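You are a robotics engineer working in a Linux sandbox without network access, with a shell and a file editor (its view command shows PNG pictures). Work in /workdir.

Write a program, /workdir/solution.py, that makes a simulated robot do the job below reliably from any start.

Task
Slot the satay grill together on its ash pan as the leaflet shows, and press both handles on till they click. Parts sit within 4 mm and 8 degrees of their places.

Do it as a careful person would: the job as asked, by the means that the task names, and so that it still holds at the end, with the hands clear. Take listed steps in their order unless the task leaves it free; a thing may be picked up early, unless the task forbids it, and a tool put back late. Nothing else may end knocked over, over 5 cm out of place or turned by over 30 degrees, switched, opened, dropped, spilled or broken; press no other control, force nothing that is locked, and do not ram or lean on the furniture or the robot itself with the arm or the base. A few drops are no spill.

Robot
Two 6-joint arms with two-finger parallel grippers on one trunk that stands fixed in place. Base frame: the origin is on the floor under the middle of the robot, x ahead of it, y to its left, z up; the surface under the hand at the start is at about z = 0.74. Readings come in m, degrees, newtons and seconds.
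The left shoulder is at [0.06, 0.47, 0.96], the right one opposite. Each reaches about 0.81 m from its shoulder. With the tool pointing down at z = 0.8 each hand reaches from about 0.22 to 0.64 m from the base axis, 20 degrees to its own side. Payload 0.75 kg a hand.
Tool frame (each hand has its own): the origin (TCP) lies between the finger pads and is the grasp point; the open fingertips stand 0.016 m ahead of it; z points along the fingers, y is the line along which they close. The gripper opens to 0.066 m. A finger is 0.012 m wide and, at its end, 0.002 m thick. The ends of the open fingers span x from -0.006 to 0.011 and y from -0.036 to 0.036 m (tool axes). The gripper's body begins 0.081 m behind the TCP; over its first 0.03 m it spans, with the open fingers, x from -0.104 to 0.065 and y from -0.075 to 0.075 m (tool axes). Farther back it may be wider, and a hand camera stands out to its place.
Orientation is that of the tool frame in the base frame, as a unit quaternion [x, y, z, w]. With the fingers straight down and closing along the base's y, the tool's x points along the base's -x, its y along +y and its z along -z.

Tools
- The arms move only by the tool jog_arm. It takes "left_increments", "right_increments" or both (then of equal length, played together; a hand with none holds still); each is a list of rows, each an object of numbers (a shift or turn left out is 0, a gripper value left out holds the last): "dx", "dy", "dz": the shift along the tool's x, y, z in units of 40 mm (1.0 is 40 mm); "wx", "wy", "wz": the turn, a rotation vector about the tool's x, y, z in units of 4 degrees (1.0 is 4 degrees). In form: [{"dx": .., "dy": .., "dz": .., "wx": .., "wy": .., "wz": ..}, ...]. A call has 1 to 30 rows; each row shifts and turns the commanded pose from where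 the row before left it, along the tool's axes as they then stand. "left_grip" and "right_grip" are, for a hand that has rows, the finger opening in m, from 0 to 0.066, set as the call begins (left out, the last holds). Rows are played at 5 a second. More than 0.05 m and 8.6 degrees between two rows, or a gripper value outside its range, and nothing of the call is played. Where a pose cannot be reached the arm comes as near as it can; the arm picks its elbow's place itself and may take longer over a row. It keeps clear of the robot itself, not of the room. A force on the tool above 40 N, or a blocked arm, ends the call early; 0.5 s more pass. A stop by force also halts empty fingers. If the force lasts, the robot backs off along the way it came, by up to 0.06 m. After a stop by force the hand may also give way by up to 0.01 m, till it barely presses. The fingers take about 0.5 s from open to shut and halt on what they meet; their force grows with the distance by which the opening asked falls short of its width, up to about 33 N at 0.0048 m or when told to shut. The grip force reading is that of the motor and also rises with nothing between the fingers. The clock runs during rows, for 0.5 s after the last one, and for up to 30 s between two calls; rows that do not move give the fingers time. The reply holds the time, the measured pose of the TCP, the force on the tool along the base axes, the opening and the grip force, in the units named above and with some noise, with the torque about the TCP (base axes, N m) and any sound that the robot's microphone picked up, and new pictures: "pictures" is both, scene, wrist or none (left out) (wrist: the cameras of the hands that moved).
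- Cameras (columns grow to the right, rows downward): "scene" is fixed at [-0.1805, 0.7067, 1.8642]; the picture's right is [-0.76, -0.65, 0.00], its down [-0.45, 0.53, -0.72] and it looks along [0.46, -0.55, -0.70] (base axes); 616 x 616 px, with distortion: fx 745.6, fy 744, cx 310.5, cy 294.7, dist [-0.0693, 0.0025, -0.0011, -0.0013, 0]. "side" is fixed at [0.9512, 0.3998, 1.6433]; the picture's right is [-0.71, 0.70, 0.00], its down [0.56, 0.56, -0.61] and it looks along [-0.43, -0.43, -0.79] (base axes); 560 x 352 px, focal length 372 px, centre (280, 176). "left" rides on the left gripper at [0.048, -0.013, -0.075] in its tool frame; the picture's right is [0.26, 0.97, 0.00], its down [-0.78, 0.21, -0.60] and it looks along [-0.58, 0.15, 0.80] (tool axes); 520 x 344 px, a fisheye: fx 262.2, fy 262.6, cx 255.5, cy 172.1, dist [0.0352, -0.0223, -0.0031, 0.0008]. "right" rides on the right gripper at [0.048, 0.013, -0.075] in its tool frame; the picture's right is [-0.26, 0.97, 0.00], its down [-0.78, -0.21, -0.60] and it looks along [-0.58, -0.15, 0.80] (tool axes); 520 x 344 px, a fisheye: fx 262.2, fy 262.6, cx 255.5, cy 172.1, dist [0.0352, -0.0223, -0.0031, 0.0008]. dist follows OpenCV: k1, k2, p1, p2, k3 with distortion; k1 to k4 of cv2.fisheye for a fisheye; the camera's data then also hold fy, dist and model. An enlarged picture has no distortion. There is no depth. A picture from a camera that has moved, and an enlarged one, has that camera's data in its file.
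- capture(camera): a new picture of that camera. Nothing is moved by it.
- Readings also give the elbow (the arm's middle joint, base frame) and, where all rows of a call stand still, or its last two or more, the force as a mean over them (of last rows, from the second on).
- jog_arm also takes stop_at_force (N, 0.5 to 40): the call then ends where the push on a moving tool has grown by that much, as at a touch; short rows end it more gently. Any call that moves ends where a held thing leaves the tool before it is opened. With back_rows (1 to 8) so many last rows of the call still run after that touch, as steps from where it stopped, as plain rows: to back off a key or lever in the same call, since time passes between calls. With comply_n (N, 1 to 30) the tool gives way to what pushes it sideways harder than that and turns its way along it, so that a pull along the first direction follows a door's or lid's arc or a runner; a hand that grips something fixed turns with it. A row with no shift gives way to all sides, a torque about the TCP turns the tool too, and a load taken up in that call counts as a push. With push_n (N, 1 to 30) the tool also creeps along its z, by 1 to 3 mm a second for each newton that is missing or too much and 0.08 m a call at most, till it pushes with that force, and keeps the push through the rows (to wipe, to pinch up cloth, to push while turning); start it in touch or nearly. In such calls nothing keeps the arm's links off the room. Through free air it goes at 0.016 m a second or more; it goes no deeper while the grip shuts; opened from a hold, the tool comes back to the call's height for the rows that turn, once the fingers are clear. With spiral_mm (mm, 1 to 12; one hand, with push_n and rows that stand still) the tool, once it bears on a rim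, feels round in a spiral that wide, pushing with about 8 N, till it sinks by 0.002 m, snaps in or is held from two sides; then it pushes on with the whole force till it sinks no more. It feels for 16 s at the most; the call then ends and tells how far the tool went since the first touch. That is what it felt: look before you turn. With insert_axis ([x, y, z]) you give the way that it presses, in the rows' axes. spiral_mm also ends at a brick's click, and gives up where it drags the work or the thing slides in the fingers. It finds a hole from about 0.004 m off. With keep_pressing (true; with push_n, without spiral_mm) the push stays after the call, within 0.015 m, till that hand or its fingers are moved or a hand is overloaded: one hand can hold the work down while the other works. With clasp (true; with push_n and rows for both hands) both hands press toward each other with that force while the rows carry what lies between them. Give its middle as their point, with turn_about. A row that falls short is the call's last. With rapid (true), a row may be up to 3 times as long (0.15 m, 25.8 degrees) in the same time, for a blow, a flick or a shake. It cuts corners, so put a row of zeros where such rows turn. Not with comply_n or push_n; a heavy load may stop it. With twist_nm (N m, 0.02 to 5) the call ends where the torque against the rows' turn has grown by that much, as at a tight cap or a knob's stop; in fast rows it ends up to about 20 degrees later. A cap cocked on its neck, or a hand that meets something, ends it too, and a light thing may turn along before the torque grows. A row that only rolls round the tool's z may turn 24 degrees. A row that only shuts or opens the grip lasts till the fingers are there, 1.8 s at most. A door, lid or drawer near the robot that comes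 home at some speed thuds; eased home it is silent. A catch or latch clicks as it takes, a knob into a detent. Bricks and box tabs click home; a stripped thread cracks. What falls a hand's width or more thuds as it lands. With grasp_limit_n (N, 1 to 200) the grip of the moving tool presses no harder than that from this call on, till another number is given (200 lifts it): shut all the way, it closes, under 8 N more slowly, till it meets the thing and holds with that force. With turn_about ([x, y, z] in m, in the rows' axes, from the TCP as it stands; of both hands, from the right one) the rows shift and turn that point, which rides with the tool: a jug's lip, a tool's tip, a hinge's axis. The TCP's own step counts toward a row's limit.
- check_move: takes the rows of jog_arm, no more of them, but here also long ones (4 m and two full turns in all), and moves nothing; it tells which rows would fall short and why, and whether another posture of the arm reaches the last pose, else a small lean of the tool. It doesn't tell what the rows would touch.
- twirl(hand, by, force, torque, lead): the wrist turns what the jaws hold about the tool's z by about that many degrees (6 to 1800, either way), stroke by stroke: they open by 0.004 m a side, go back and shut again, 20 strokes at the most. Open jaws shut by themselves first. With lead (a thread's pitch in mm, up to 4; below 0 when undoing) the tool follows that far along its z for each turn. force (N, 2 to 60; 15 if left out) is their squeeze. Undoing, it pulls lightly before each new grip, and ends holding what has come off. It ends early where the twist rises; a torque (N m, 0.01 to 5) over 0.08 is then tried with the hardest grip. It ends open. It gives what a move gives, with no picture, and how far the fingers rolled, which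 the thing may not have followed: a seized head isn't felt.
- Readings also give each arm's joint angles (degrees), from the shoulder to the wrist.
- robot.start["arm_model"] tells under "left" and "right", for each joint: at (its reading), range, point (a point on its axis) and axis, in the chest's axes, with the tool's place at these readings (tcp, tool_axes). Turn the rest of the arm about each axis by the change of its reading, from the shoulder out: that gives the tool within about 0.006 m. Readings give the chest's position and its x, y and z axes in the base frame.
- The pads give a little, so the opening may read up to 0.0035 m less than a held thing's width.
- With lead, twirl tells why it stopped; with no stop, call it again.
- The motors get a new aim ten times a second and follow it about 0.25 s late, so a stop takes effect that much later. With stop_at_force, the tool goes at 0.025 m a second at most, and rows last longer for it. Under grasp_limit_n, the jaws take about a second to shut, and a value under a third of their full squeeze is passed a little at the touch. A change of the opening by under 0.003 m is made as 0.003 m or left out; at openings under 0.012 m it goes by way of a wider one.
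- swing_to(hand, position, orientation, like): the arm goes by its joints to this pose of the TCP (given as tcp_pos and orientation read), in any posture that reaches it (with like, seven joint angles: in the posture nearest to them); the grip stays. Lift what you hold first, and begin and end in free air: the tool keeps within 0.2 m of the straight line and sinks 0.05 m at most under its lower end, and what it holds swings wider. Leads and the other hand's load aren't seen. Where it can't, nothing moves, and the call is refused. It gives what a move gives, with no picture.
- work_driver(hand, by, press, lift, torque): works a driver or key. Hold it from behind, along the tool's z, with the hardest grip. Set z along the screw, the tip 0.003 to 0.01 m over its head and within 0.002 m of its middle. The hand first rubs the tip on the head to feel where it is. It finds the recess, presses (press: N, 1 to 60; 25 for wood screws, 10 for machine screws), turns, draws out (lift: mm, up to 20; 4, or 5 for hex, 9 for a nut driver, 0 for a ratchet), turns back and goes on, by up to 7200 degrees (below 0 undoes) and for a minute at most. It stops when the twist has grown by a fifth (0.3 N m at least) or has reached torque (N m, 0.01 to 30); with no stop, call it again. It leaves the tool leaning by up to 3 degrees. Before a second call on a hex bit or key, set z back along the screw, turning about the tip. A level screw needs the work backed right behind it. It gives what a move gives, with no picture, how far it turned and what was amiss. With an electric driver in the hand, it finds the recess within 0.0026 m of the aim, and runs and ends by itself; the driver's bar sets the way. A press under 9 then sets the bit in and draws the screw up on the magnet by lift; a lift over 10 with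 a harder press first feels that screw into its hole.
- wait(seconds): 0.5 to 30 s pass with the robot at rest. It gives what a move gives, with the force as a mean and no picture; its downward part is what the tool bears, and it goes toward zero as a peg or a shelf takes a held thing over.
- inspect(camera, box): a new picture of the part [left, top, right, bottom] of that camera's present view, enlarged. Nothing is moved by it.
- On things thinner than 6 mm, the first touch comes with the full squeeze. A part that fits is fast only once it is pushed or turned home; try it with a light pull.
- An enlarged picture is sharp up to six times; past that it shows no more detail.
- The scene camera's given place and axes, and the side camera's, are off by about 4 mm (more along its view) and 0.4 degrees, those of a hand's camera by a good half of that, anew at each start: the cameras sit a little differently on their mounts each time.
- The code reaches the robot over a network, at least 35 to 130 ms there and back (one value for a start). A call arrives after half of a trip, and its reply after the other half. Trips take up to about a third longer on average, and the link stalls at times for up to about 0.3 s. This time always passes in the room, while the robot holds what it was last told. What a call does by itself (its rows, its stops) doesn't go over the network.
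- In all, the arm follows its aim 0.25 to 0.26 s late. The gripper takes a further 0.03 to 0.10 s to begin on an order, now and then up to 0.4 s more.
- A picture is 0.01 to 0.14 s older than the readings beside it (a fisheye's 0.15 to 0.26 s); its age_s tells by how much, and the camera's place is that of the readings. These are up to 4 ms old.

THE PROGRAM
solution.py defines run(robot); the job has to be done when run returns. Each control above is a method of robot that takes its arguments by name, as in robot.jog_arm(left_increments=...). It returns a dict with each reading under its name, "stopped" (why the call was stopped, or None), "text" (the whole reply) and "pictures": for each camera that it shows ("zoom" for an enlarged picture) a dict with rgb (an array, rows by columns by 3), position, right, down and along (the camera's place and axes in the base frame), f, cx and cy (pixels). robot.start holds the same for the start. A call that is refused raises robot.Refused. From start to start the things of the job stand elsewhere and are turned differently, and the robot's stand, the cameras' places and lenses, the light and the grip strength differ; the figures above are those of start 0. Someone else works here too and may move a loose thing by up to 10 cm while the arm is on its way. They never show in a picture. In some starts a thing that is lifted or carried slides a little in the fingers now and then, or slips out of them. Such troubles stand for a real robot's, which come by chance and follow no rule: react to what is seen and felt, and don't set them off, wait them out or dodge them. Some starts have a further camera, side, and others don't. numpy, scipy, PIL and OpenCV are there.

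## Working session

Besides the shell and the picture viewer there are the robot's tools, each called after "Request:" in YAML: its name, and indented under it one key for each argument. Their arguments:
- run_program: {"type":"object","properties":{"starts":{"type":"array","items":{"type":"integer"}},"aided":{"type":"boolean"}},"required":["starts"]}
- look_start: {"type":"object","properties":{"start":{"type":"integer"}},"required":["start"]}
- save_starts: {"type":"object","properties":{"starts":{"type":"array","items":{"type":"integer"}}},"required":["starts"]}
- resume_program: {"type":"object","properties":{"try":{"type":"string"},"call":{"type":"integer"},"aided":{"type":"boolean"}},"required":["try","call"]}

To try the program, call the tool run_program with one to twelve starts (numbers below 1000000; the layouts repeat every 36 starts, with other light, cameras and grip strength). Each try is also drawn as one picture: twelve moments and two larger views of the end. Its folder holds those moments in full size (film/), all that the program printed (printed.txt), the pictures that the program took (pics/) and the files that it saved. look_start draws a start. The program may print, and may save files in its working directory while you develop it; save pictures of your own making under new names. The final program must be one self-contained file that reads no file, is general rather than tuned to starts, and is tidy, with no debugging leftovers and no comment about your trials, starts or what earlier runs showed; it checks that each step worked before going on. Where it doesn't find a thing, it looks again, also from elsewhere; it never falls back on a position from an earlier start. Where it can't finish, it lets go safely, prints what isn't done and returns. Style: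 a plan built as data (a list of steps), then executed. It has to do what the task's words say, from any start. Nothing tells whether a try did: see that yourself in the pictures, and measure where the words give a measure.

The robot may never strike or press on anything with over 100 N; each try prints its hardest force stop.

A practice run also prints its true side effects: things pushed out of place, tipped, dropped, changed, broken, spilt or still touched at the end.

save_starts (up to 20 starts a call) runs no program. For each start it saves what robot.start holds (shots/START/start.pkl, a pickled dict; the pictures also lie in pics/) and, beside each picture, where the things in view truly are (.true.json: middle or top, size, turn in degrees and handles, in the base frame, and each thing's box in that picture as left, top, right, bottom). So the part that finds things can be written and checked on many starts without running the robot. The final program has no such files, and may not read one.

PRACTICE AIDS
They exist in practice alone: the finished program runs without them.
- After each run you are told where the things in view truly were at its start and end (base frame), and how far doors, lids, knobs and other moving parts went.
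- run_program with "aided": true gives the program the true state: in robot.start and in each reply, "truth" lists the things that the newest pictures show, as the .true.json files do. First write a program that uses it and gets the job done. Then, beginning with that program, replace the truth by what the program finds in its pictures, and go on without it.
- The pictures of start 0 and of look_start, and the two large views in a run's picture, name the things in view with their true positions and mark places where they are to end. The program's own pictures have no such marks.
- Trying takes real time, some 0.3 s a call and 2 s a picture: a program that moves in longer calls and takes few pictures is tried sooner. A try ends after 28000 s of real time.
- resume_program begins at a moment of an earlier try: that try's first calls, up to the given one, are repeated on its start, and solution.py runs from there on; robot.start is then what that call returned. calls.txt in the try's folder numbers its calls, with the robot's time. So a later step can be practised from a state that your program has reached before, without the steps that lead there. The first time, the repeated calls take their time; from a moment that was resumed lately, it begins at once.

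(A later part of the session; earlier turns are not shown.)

Request:
run_program:
  starts: [3,4,6,17,9,14,5,10,11,12]

```text
start 3: the program ran to its end; ended at 517 s after 384 calls; force stops 26, the hardest at 40 N; side effects: none; picture: runs/021_start3/film.png
truly, at the start (base frame, m): end plate middle [0.49, 0.18, 0.802], turned -90.0 degrees; end plate middle [0.49, 0.32, 0.802], turned -90.0 degrees; dividing plate middle [0.49, 0.25, 0.781], turned -90.0 degrees; side plate middle [0.672, 0.265, 0.784], turned -90.0 degrees; side plate middle [0.612, 0.265, 0.784], turned -90.0 degrees; charcoal grate middle [0.614, -0.24, 0.773], turned -114.0 degrees; charcoal grate middle [0.686, -0.397, 0.773], turned -73.0 degrees; grill bar middle [0.456, -0.19, 0.754], turned 36.0 degrees; grill bar middle [0.719, -0.201, 0.754], turned -3.0 degrees; grill bar middle [0.476, -0.28, 0.754], turned -88.0 degrees; grill bar middle [0.447, -0.305, 0.754], turned 89.0 degrees; grill bar middle [0.494, -0.345, 0.754], turned -90.0 degrees; wooden handle middle [0.56, -0.423, 0.762], turned 110.0 degrees; wooden handle middle [0.458, -0.469, 0.759], turned -30.0 degrees; grill kitting board middle [0.56, -0.025, 0.753], turned -90.0 degrees; ash pan middle [0.575, -0.025, 0.76], turned -90.0 degrees
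truly, at the end (base frame, m): end plate middle [0.536, 0.074, 0.808], turned -86.0 degrees; end plate middle [0.549, -0.125, 0.808], turned -86.0 degrees; dividing plate middle [0.542, -0.026, 0.787], turned 94.0 degrees; side plate middle [0.619, 0.27, 0.784], turned -86.0 degrees; side plate middle [0.589, -0.022, 0.806], turned -86.0 degrees; charcoal grate middle [0.596, -0.238, 0.773], turned -109.0 degrees; charcoal grate middle [0.679, -0.389, 0.773], turned -69.0 degrees; grill bar middle [0.435, -0.199, 0.754], turned 40.0 degrees; grill bar middle [0.698, -0.191, 0.754], turned 0.0 degrees; grill bar middle [0.462, -0.287, 0.754], turned -84.0 degrees; grill bar middle [0.434, -0.314, 0.754], turned 93.0 degrees; grill bar middle [0.484, -0.351, 0.754], turned -86.0 degrees; wooden handle middle [0.556, -0.424, 0.762], turned 115.0 degrees; wooden handle middle [0.457, -0.478, 0.759], turned -28.0 degrees

start 4: the program ran to its end; ended at 1418 s after 920 calls; force stops 2, the hardest at 40 N; side effects: none; picture: runs/021_start4/film.png
truly, at the start (base frame, m): end plate middle [0.49, 0.18, 0.802], turned -90.0 degrees; end plate middle [0.49, 0.32, 0.802], turned -90.0 degrees; dividing plate middle [0.49, 0.25, 0.781], turned -90.0 degrees; side plate middle [0.672, 0.265, 0.784], turned -90.0 degrees; side plate middle [0.612, 0.265, 0.784], turned -90.0 degrees; charcoal grate middle [0.679, -0.257, 0.773], turned -172.0 degrees; charcoal grate middle [0.648, -0.37, 0.773], turned -90.0 degrees; grill bar middle [0.627, -0.466, 0.751], turned -72.0 degrees; grill bar middle [0.436, -0.184, 0.754], turned 26.0 degrees; grill bar middle [0.494, -0.269, 0.754], turned -90.0 degrees; grill bar middle [0.494, -0.307, 0.754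], turned -90.0 degrees; grill bar middle [0.458, -0.347, 0.754], turned 104.0 degrees; wooden handle middle [0.517, -0.437, 0.762], turned -26.0 degrees; wooden handle middle [0.443, -0.468, 0.759], turned 179.0 degrees; grill kitting board middle [0.56, -0.025, 0.753], turned -90.0 degrees; ash pan middle [0.575, -0.025, 0.76], turned -90.0 degrees
truly, at the end (base frame, m): end plate middle [0.535, 0.075, 0.808], turned -86.0 degrees; end plate middle [0.55, -0.125, 0.808], turned -86.0 degrees; dividing plate middle [0.542, -0.025, 0.787], turned 94.0 degrees; side plate middle [0.495, -0.029, 0.806], turned -86.0 degrees; side plate middle [0.589, -0.022, 0.806], turned -86.0 degrees; charcoal grate middle [0.545, -0.076, 0.779], turned -86.0 degrees; charcoal grate middle [0.538, 0.024, 0.779], turned -86.0 degrees; grill bar middle [0.549, -0.097, 0.839], turned -86.0 degrees; grill bar middle [0.545, -0.061, 0.839], turned 94.0 degrees; grill bar middle [0.543, -0.025, 0.839], turned 94.0 degrees; grill bar middle [0.537, 0.046, 0.839], turned -86.0 degrees; grill bar middle [0.54, 0.011, 0.839], turned -87.0 degrees; wooden handle middle [0.55, -0.125, 0.856], turned -86.0 degrees; wooden handle middle [0.535, 0.075, 0.856], turned -87.0 degrees

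start 6: the program ran to its end; ended at 632 s after 443 calls; force stops 6, the hardest at 40 N; side effects: none; picture: runs/021_start6/film.png
truly, at the start (base frame, m): end plate middle [0.49, 0.18, 0.802], turned -90.0 degrees; end plate middle [0.49, 0.32, 0.802], turned -90.0 degrees; dividing plate middle [0.49, 0.25, 0.781], turned -90.0 degrees; side plate middle [0.672, 0.265, 0.784], turned -90.0 degrees; side plate middle [0.612, 0.265, 0.784], turned -90.0 degrees; charcoal grate middle [0.648, -0.24, 0.773], turned -90.0 degrees; charcoal grate middle [0.721, -0.434, 0.769], turned -119.0 degrees; grill bar middle [0.528, -0.258, 0.754], turned -95.0 degrees; grill bar middle [0.494, -0.231, 0.754], turned -90.0 degrees; grill bar middle [0.381, -0.257, 0.744], turned -8.0 degrees; grill bar middle [0.494, -0.307, 0.754], turned -90.0 degrees; grill bar middle [0.494, -0.345, 0.754], turned -90.0 degrees; wooden handle middle [0.524, -0.468, 0.759], turned -147.0 degrees; wooden handle middle [0.603, -0.368, 0.762], turned 164.0 degrees; ash pan middle [0.575, -0.025, 0.76], turned -90.0 degrees; grill kitting board middle [0.56, -0.025, 0.753], turned -90.0 degrees
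truly, at the end (base frame, m): end plate middle [0.531, 0.074, 0.808], turned -85.0 degrees; end plate middle [0.547, -0.126, 0.808], turned -86.0 degrees; dividing plate middle [0.539, -0.026, 0.787], turned 94.0 degrees; side plate middle [0.492, -0.029, 0.806], turned -85.0 degrees; side plate middle [0.586, -0.022, 0.806], turned -85.0 degrees; charcoal grate middle [0.543, -0.076, 0.779], turned -85.0 degrees; charcoal grate middle [0.784, -0.472, 0.763], turned -119.0 degrees; grill bar middle [0.511, -0.262, 0.754], turned -91.0 degrees; grill bar middle [0.475, -0.237, 0.754], turned -86.0 degrees; grill bar middle [0.374, -0.258, 0.744], turned -175.0 degrees; grill bar middle [0.48, -0.313, 0.754], turned -86.0 degrees; grill bar middle [0.483, -0.351, 0.754], turned -86.0 degrees; wooden handle middle [0.523, -0.472, 0.759], turned -142.0 degrees; wooden handle middle [0.594, -0.366, 0.762], turned 169.0 degrees

start 17: the program ran to its end; ended at 1371 s after 851 calls; force stops 0; side effects: none; picture: runs/021_start17/film.png
truly, at the start (base frame, m): end plate middle [0.44, 0.18, 0.802], turned -90.0 degrees; end plate middle [0.44, 0.32, 0.802], turned -90.0 degrees; dividing plate middle [0.44, 0.25, 0.781], turned -90.0 degrees; side plate middle [0.622, 0.265, 0.784], turned -90.0 degrees; side plate middle [0.562, 0.265, 0.784], turned -90.0 degrees; charcoal grate middle [0.598, -0.24, 0.773], turned -90.0 degrees; charcoal grate middle [0.598, -0.37, 0.773], turned -90.0 degrees; grill bar middle [0.444, -0.193, 0.754], turned -90.0 degrees; grill bar middle [0.341, -0.256, 0.751], turned -23.0 degrees; grill bar middle [0.444, -0.269, 0.754], turned -90.0 degrees; grill bar middle [0.576, -0.458, 0.753], turned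 72.0 degrees; grill bar middle [0.444, -0.345, 0.754], turned -90.0 degrees; wooden handle middle [0.366, -0.467, 0.759], turned -52.0 degrees; wooden handle middle [0.316, -0.375, 0.751], turned -178.0 degrees; grill kitting board middle [0.51, -0.025, 0.753], turned -90.0 degrees; ash pan middle [0.525, -0.025, 0.76], turned -90.0 degrees
truly, at the end (base frame, m): end plate middle [0.526, 0.075, 0.808], turned 90.0 degrees; end plate middle [0.527, -0.124, 0.808], turned -90.0 degrees; dividing plate middle [0.527, -0.025, 0.787], turned -90.0 degrees; side plate middle [0.479, -0.025, 0.806], turned -90.0 degrees; side plate middle [0.574, -0.025, 0.806], turned -90.0 degrees; charcoal grate middle [0.526, 0.025, 0.779], turned -90.0 degrees; charcoal grate middle [0.526, -0.075, 0.779], turned -90.0 degrees; grill bar middle [0.528, 0.047, 0.839], turned 90.0 degrees; grill bar middle [0.526, -0.061, 0.839], turned 90.0 degrees; grill bar middle [0.527, -0.024, 0.839], turned 90.0 degrees; grill bar middle [0.527, -0.097, 0.839], turned 90.0 degrees; grill bar middle [0.527, 0.011, 0.839], turned -90.0 degrees; wooden handle middle [0.527, -0.124, 0.856], turned 90.0 degrees; wooden handle middle [0.526, 0.075, 0.856], turned 90.0 degrees; green work t-shirt middle [0.693, 0.543, 0.784], its own corners (two of the hem, then the upper outer ends) [[0.787, 0.551, 0.743], [0.683, 0.525, 0.742], [0.774, 0.671, 0.752], [0.762, 0.483, 0.741]], the middle of its top edge [0.583, 0.575, 0.745], 12% lying open

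start 9: the program ran to its end; ended at 1098 s after 704 calls; force stops 0; side effects: none; picture: runs/021_start9/film.png
truly, at the start (base frame, m): end plate middle [0.44, 0.18, 0.802], turned -90.0 degrees; end plate middle [0.44, 0.32, 0.802], turned -90.0 degrees; dividing plate middle [0.44, 0.25, 0.781], turned -90.0 degrees; side plate middle [0.622, 0.265, 0.784], turned -90.0 degrees; side plate middle [0.562, 0.265, 0.784], turned -90.0 degrees; charcoal grate middle [0.588, -0.286, 0.773], turned 93.0 degrees; charcoal grate middle [0.637, -0.455, 0.769], turned 53.0 degrees; grill bar middle [0.444, -0.193, 0.754], turned -90.0 degrees; grill bar middle [0.435, -0.443, 0.754], turned -129.0 degrees; grill bar middle [0.333, -0.257, 0.744], turned -5.0 degrees; grill bar middle [0.344, -0.452, 0.744], turned -176.0 degrees; grill bar middle [0.439, -0.306, 0.754], turned 98.0 degrees; wooden handle middle [0.686, -0.29, 0.759], turned 64.0 degrees; wooden handle middle [0.58, -0.197, 0.762], turned 114.0 degrees; ash pan middle [0.525, -0.025, 0.76], turned -90.0 degrees; grill kitting board middle [0.51, -0.025, 0.753], turned -90.0 degrees
truly, at the end (base frame, m): end plate middle [0.524, -0.125, 0.808], turned 90.0 degrees; end plate middle [0.525, 0.075, 0.808], turned 90.0 degrees; dividing plate middle [0.525, -0.025, 0.787], turned -90.0 degrees; side plate middle [0.478, -0.025, 0.806], turned -90.0 degrees; side plate middle [0.572, -0.025, 0.806], turned -90.0 degrees; charcoal grate middle [0.523, -0.076, 0.779], turned 90.0 degrees; charcoal grate middle [0.527, 0.025, 0.779], turned 90.0 degrees; grill bar middle [0.525, 0.047, 0.839], turned 90.0 degrees; grill bar middle [0.526, -0.025, 0.839], turned 89.0 degrees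; grill bar middle [0.525, -0.097, 0.839], turned -87.0 degrees; grill bar middle [0.527, -0.061, 0.839], turned 90.0 degrees; grill bar middle [0.526, 0.011, 0.839], turned 90.0 degrees; wooden handle middle [0.525, 0.076, 0.856], turned -90.0 degrees; wooden handle middle [0.524, -0.125, 0.856], turned 92.0 degrees

start 14: the program ran to its end; ended at 1020 s after 700 calls; force stops 0; side effects: none; picture: runs/021_start14/film.png
truly, at the start (base frame, m): end plate middle [0.44, 0.18, 0.802], turned -90.0 degrees; end plate middle [0.44, 0.32, 0.802], turned -90.0 degrees; dividing plate middle [0.44, 0.25, 0.781], turned -90.0 degrees; side plate middle [0.622, 0.265, 0.784], turned -90.0 degrees; side plate middle [0.562, 0.265, 0.784], turned -90.0 degrees; charcoal grate middle [0.598, -0.24, 0.773], turned -90.0 degrees; charcoal grate middle [0.598, -0.37, 0.773], turned -90.0 degrees; grill bar middle [0.444, -0.193, 0.754], turned -90.0 degrees; grill bar middle [0.341, -0.335, 0.751], turned 15.0 degrees; grill bar middle [0.595, -0.166, 0.754], turned 92.0 degrees; grill bar middle [0.426, -0.238, 0.754], turned 88.0 degrees; grill bar middle [0.534, -0.276, 0.754], turned -2.0 degrees; wooden handle middle [0.511, -0.393, 0.762], turned 25.0 degrees; wooden handle middle [0.666, -0.427, 0.762], turned 0.0 degrees; grill kitting board middle [0.51, -0.025, 0.753], turned -90.0 degrees; ash pan middle [0.525, -0.025, 0.76], turned -90.0 degrees
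truly, at the end (base frame, m): end plate middle [0.525, 0.075, 0.808], turned 90.0 degrees; end plate middle [0.525, -0.125, 0.808], turned -90.0 degrees; dividing plate middle [0.525, -0.025, 0.787], turned -90.0 degrees; side plate middle [0.478, -0.025, 0.806], turned -90.0 degrees; side plate middle [0.573, -0.025, 0.806], turned -90.0 degrees; charcoal grate middle [0.525, 0.025, 0.779], turned -90.0 degrees; charcoal grate middle [0.524, -0.076, 0.779], turned -90.0 degrees; grill bar middle [0.526, 0.046, 0.839], turned 90.0 degrees; grill bar middle [0.526, -0.061, 0.839], turned -90.0 degrees; grill bar middle [0.527, -0.097, 0.839], turned 90.0 degrees; grill bar middle [0.526, 0.011, 0.839], turned 90.0 degrees; grill bar middle [0.526, -0.025, 0.839], turned -90.0 degrees; wooden handle middle [0.525, -0.125, 0.856], turned -90.0 degrees; wooden handle middle [0.525, 0.075, 0.856], turned -89.0 degrees; green work t-shirt middle [0.693, 0.543, 0.784], its own corners (two of the hem, then the upper outer ends) [[0.787, 0.551, 0.743], [0.683, 0.525, 0.742], [0.774, 0.671, 0.752], [0.762, 0.483, 0.741]], the middle of its top edge [0.583, 0.575, 0.745], 12% lying open

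start 5: the program ran to its end; ended at 1027 s after 709 calls; force stops 0; side effects: none; picture: runs/021_start5/film.png
truly, at the start (base frame, m): end plate middle [0.44, 0.18, 0.802], turned -90.0 degrees; end plate middle [0.44, 0.32, 0.802], turned -90.0 degrees; dividing plate middle [0.44, 0.25, 0.781], turned -90.0 degrees; side plate middle [0.622, 0.265, 0.784], turned -90.0 degrees; side plate middle [0.562, 0.265, 0.784], turned -90.0 degrees; charcoal grate middle [0.598, -0.24, 0.773], turned -90.0 degrees; charcoal grate middle [0.569, -0.383, 0.773], turned -173.0 degrees; grill bar middle [0.444, -0.193, 0.754], turned -90.0 degrees; grill bar middle [0.444, -0.231, 0.754], turned -90.0 degrees; grill bar middle [0.444, -0.269, 0.754], turned -90.0 degrees; grill bar middle [0.394, -0.295, 0.754], turned -90.0 degrees; grill bar middle [0.339, -0.186, 0.75], turned -15.0 degrees; wooden handle middle [0.425, -0.356, 0.762], turned 53.0 degrees; wooden handle middle [0.493, -0.486, 0.751], turned -125.0 degrees; grill kitting board middle [0.51, -0.025, 0.753], turned -90.0 degrees; ash pan middle [0.525, -0.025, 0.76], turned -90.0 degrees
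truly, at the end (base frame, m): end plate middle [0.525, 0.075, 0.808], turned 90.0 degrees; end plate middle [0.525, -0.125, 0.808], turned -90.0 degrees; dividing plate middle [0.525, -0.025, 0.787], turned -90.0 degrees; side plate middle [0.478, -0.025, 0.806], turned -90.0 degrees; side plate middle [0.572, -0.025, 0.806], turned -90.0 degrees; charcoal grate middle [0.527, 0.025, 0.779], turned -90.0 degrees; charcoal grate middle [0.525, -0.076, 0.779], turned 90.0 degrees; grill bar middle [0.526, 0.011, 0.839], turned -90.0 degrees; grill bar middle [0.526, -0.025, 0.839], turned -90.0 degrees; grill bar middle [0.526, 0.047, 0.839], turned -90.0 degrees; grill bar middle [0.526, -0.061, 0.839], turned 90.0 degrees; grill bar middle [0.525, -0.097, 0.839], turned -90.0 degrees; wooden handle middle [0.525, -0.125, 0.856], turned -90.0 degrees; wooden handle middle [0.525, 0.075, 0.856], turned -90.0 degrees

start 10: the program ran to its end; ended at 3366 s after 2757 calls; force stops 0; side effects: none; picture: runs/021_start10/film.png
truly, at the start (base frame, m): end plate middle [0.39, 0.18, 0.802], turned -90.0 degrees; end plate middle [0.39, 0.32, 0.802], turned -90.0 degrees; dividing plate middle [0.39, 0.25, 0.781], turned -90.0 degrees; side plate middle [0.572, 0.265, 0.784], turned -90.0 degrees; side plate middle [0.512, 0.265, 0.784], turned -90.0 degrees; charcoal grate middle [0.548, -0.24, 0.773], turned -90.0 degrees; charcoal grate middle [0.549, -0.466, 0.769], turned -171.0 degrees; grill bar middle [0.288, -0.293, 0.744], turned 178.0 degrees; grill bar middle [0.301, -0.444, 0.754], turned -44.0 degrees; grill bar middle [0.394, -0.269, 0.754], turned -90.0 degrees; grill bar middle [0.396, -0.201, 0.754], turned -96.0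 degrees; grill bar middle [0.635, -0.401, 0.744], turned -177.0 degrees; wooden handle middle [0.412, -0.372, 0.762], turned 96.0 degrees; wooden handle middle [0.342, -0.34, 0.762], turned 175.0 degrees; ash pan middle [0.475, -0.025, 0.76], turned -90.0 degrees; grill kitting board middle [0.46, -0.025, 0.753], turned -90.0 degrees
truly, at the end (base frame, m): end plate middle [0.475, 0.076, 0.808], turned 90.0 degrees; end plate middle [0.476, -0.125, 0.808], turned -90.0 degrees; dividing plate middle [0.476, -0.025, 0.787], turned 90.0 degrees; side plate middle [0.428, -0.024, 0.806], turned -90.0 degrees; side plate middle [0.523, -0.025, 0.806], turned -90.0 degrees; charcoal grate middle [0.474, -0.076, 0.779], turned -90.0 degrees; charcoal grate middle [0.474, 0.025, 0.779], turned -90.0 degrees; grill bar middle [0.475, -0.06, 0.839], turned 90.0 degrees; grill bar middle [0.476, 0.012, 0.839], turned 90.0 degrees; grill bar middle [0.474, -0.024, 0.839], turned 90.0 degrees; grill bar middle [0.476, 0.048, 0.839], turned -90.0 degrees; grill bar middle [0.625, -0.345, 0.744], turned -180.0 degrees; wooden handle middle [0.412, -0.372, 0.762], turned 96.0 degrees; wooden handle middle [0.342, -0.34, 0.762], turned 175.0 degrees; green work t-shirt middle [0.643, 0.543, 0.784], its own corners (two of the hem, then the upper outer ends) [[0.737, 0.551, 0.743], [0.633, 0.525, 0.742], [0.724, 0.671, 0.752], [0.712, 0.483, 0.741]], the middle of its top edge [0.533, 0.575, 0.745], 12% lying open

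start 11: the program ran to its end; ended at 552 s after 359 calls; force stops 36, the hardest at 40 N; side effects: none; picture: runs/021_start11/film.png
truly, at the start (base frame, m): end plate middle [0.44, 0.18, 0.802], turned -90.0 degrees; end plate middle [0.44, 0.32, 0.802], turned -90.0 degrees; dividing plate middle [0.44, 0.25, 0.781], turned -90.0 degrees; side plate middle [0.622, 0.265, 0.784], turned -90.0 degrees; side plate middle [0.562, 0.265, 0.784], turned -90.0 degrees; charcoal grate middle [0.598, -0.24, 0.773], turned -90.0 degrees; charcoal grate middle [0.648, -0.361, 0.773], turned 151.0 degrees; grill bar middle [0.335, -0.412, 0.744], turned -1.0 degrees; grill bar middle [0.525, -0.468, 0.752], turned -161.0 degrees; grill bar middle [0.353, -0.18, 0.754], turned 170.0 degrees; grill bar middle [0.39, -0.282, 0.754], turned 87.0 degrees; grill bar middle [0.444, -0.345, 0.754], turned -90.0 degrees; wooden handle middle [0.483, -0.296, 0.762], turned -173.0 degrees; wooden handle middle [0.403, -0.414, 0.762], turned 175.0 degrees; grill kitting board middle [0.51, -0.025, 0.753], turned -90.0 degrees; ash pan middle [0.525, -0.025, 0.76], turned -90.0 degrees
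truly, at the end (base frame, m): end plate middle [0.526, -0.125, 0.808], turned 90.0 degrees; end plate middle [0.525, 0.08, 0.808], turned 90.0 degrees; dividing plate middle [0.525, -0.025, 0.787], turned -90.0 degrees; side plate middle [0.622, 0.265, 0.784], turned -90.0 degrees; side plate middle [0.653, -0.018, 0.751], turned -98.0 degrees; charcoal grate middle [0.598, -0.24, 0.773], turned -90.0 degrees; charcoal grate middle [0.648, -0.361, 0.773], turned 151.0 degrees; grill bar middle [0.335, -0.412, 0.744], turned -1.0 degrees; grill bar middle [0.525, -0.469, 0.752], turned -161.0 degrees; grill bar middle [0.353, -0.18, 0.754], turned 170.0 degrees; grill bar middle [0.39, -0.282, 0.754], turned 87.0 degrees; grill bar middle [0.444, -0.345, 0.754], turned -90.0 degrees; wooden handle middle [0.483, -0.296, 0.762], turned -173.0 degrees; wooden handle middle [0.403, -0.414, 0.762], turned 175.0 degrees

start 12: the program ran to its end; ended at 1098 s after 699 calls; force stops 0; side effects: none; picture: runs/021_start12/film.png
truly, at the start (base frame, m): end plate middle [0.44, 0.18, 0.802], turned -90.0 degrees; end plate middle [0.44, 0.32, 0.802], turned -90.0 degrees; dividing plate middle [0.44, 0.25, 0.781], turned -90.0 degrees; side plate middle [0.622, 0.265, 0.784], turned -90.0 degrees; side plate middle [0.562, 0.265, 0.784], turned -90.0 degrees; charcoal grate middle [0.598, -0.24, 0.773], turned -90.0 degrees; charcoal grate middle [0.57, -0.356, 0.773], turned -4.0 degrees; grill bar middle [0.444, -0.193, 0.754], turned -90.0 degrees; grill bar middle [0.444, -0.231, 0.754], turned -90.0 degrees; grill bar middle [0.444, -0.269, 0.754], turned -90.0 degrees; grill bar middle [0.34, -0.282, 0.75], turned -12.0 degrees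; grill bar middle [0.358, -0.447, 0.754], turned 169.0 degrees; wooden handle middle [0.573, -0.462, 0.76], turned 126.0 degrees; wooden handle middle [0.418, -0.425, 0.762], turned 35.0 degrees; grill kitting board middle [0.51, -0.025, 0.753], turned -90.0 degrees; ash pan middle [0.525, -0.025, 0.76], turned -90.0 degrees
truly, at the end (base frame, m): end plate middle [0.526, 0.075, 0.808], turned -90.0 degrees; end plate middle [0.525, -0.125, 0.808], turned -90.0 degrees; dividing plate middle [0.526, -0.025, 0.787], turned -90.0 degrees; side plate middle [0.479, -0.025, 0.806], turned -90.0 degrees; side plate middle [0.573, -0.025, 0.806], turned -90.0 degrees; charcoal grate middle [0.526, 0.025, 0.779], turned -90.0 degrees; charcoal grate middle [0.525, -0.076, 0.779], turned -90.0 degrees; grill bar middle [0.527, 0.047, 0.839], turned 90.0 degrees; grill bar middle [0.528, -0.061, 0.839], turned -91.0 degrees; grill bar middle [0.527, 0.012, 0.839], turned -90.0 degrees; grill bar middle [0.526, -0.096, 0.839], turned -90.0 degrees; grill bar middle [0.527, -0.024, 0.839], turned 90.0 degrees; wooden handle middle [0.526, 0.075, 0.856], turned -90.0 degrees; wooden handle middle [0.525, -0.125, 0.856], turned -90.0 degrees
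```

```bash
cd /workdir && wc -l src/*.py && ls dev runs | head -120
```

```text
    97 src/10_base.py
   187 src/20_shapes.py
   253 src/30_vision.py
   157 src/35_finding.py
   276 src/40_arm.py
   282 src/50_cell.py
   232 src/60_grips.py
   119 src/70_plan.py
    86 src/75_stock.py
    53 src/78_descent.py
   428 src/80_job.py
  2170 total
dev:
__pycache__
base.py
build.py
devrun.py
dims.py
e1.py
e2.py
e3.py
e4.py
e5.py
e6.py
e7.py
e8.py
ed.py
fric.py
fric2.py
kin.py
l.sh
lib.py
mont.py
q.sh
r1.py
r2.py
r3.py
rect2.py
s.sh
sheet.py
src_009
src_017
stub.py
sv1.py
sv2.py
sv3.py
sv4.py
sv5.py
t1.py
t10.py
t11.py
t12.py
t13.py
t14.py
t15.py
t16.py
t17.py
t2.py
t3.py
t4.py
t5.py
t6.py
t7.py
t8.py
t9.py

runs:
002_start0
003_start3
004_start17
004_start5
004_start8
005_start5
006_start0
007_start10
007_start13
007_start17
007_start3
007_start5
007_start7
008_start0
008_start7
009_start0
009_start3
009_start5
009_start7
010_start0
011_start0
012_start0
013_start0
014_start0
015_start0
016_start13
016_start3
016_start5
016_start7
017_start1
017_start13
017_start17
017_start2
017_start3
017_start4
017_start6
017_start8
018_start4
019_start4
020_start4
021_start10
021_start11
021_start12
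021_start14
021_start17
021_start3
021_start4
021_start5
021_start6
021_start9
```

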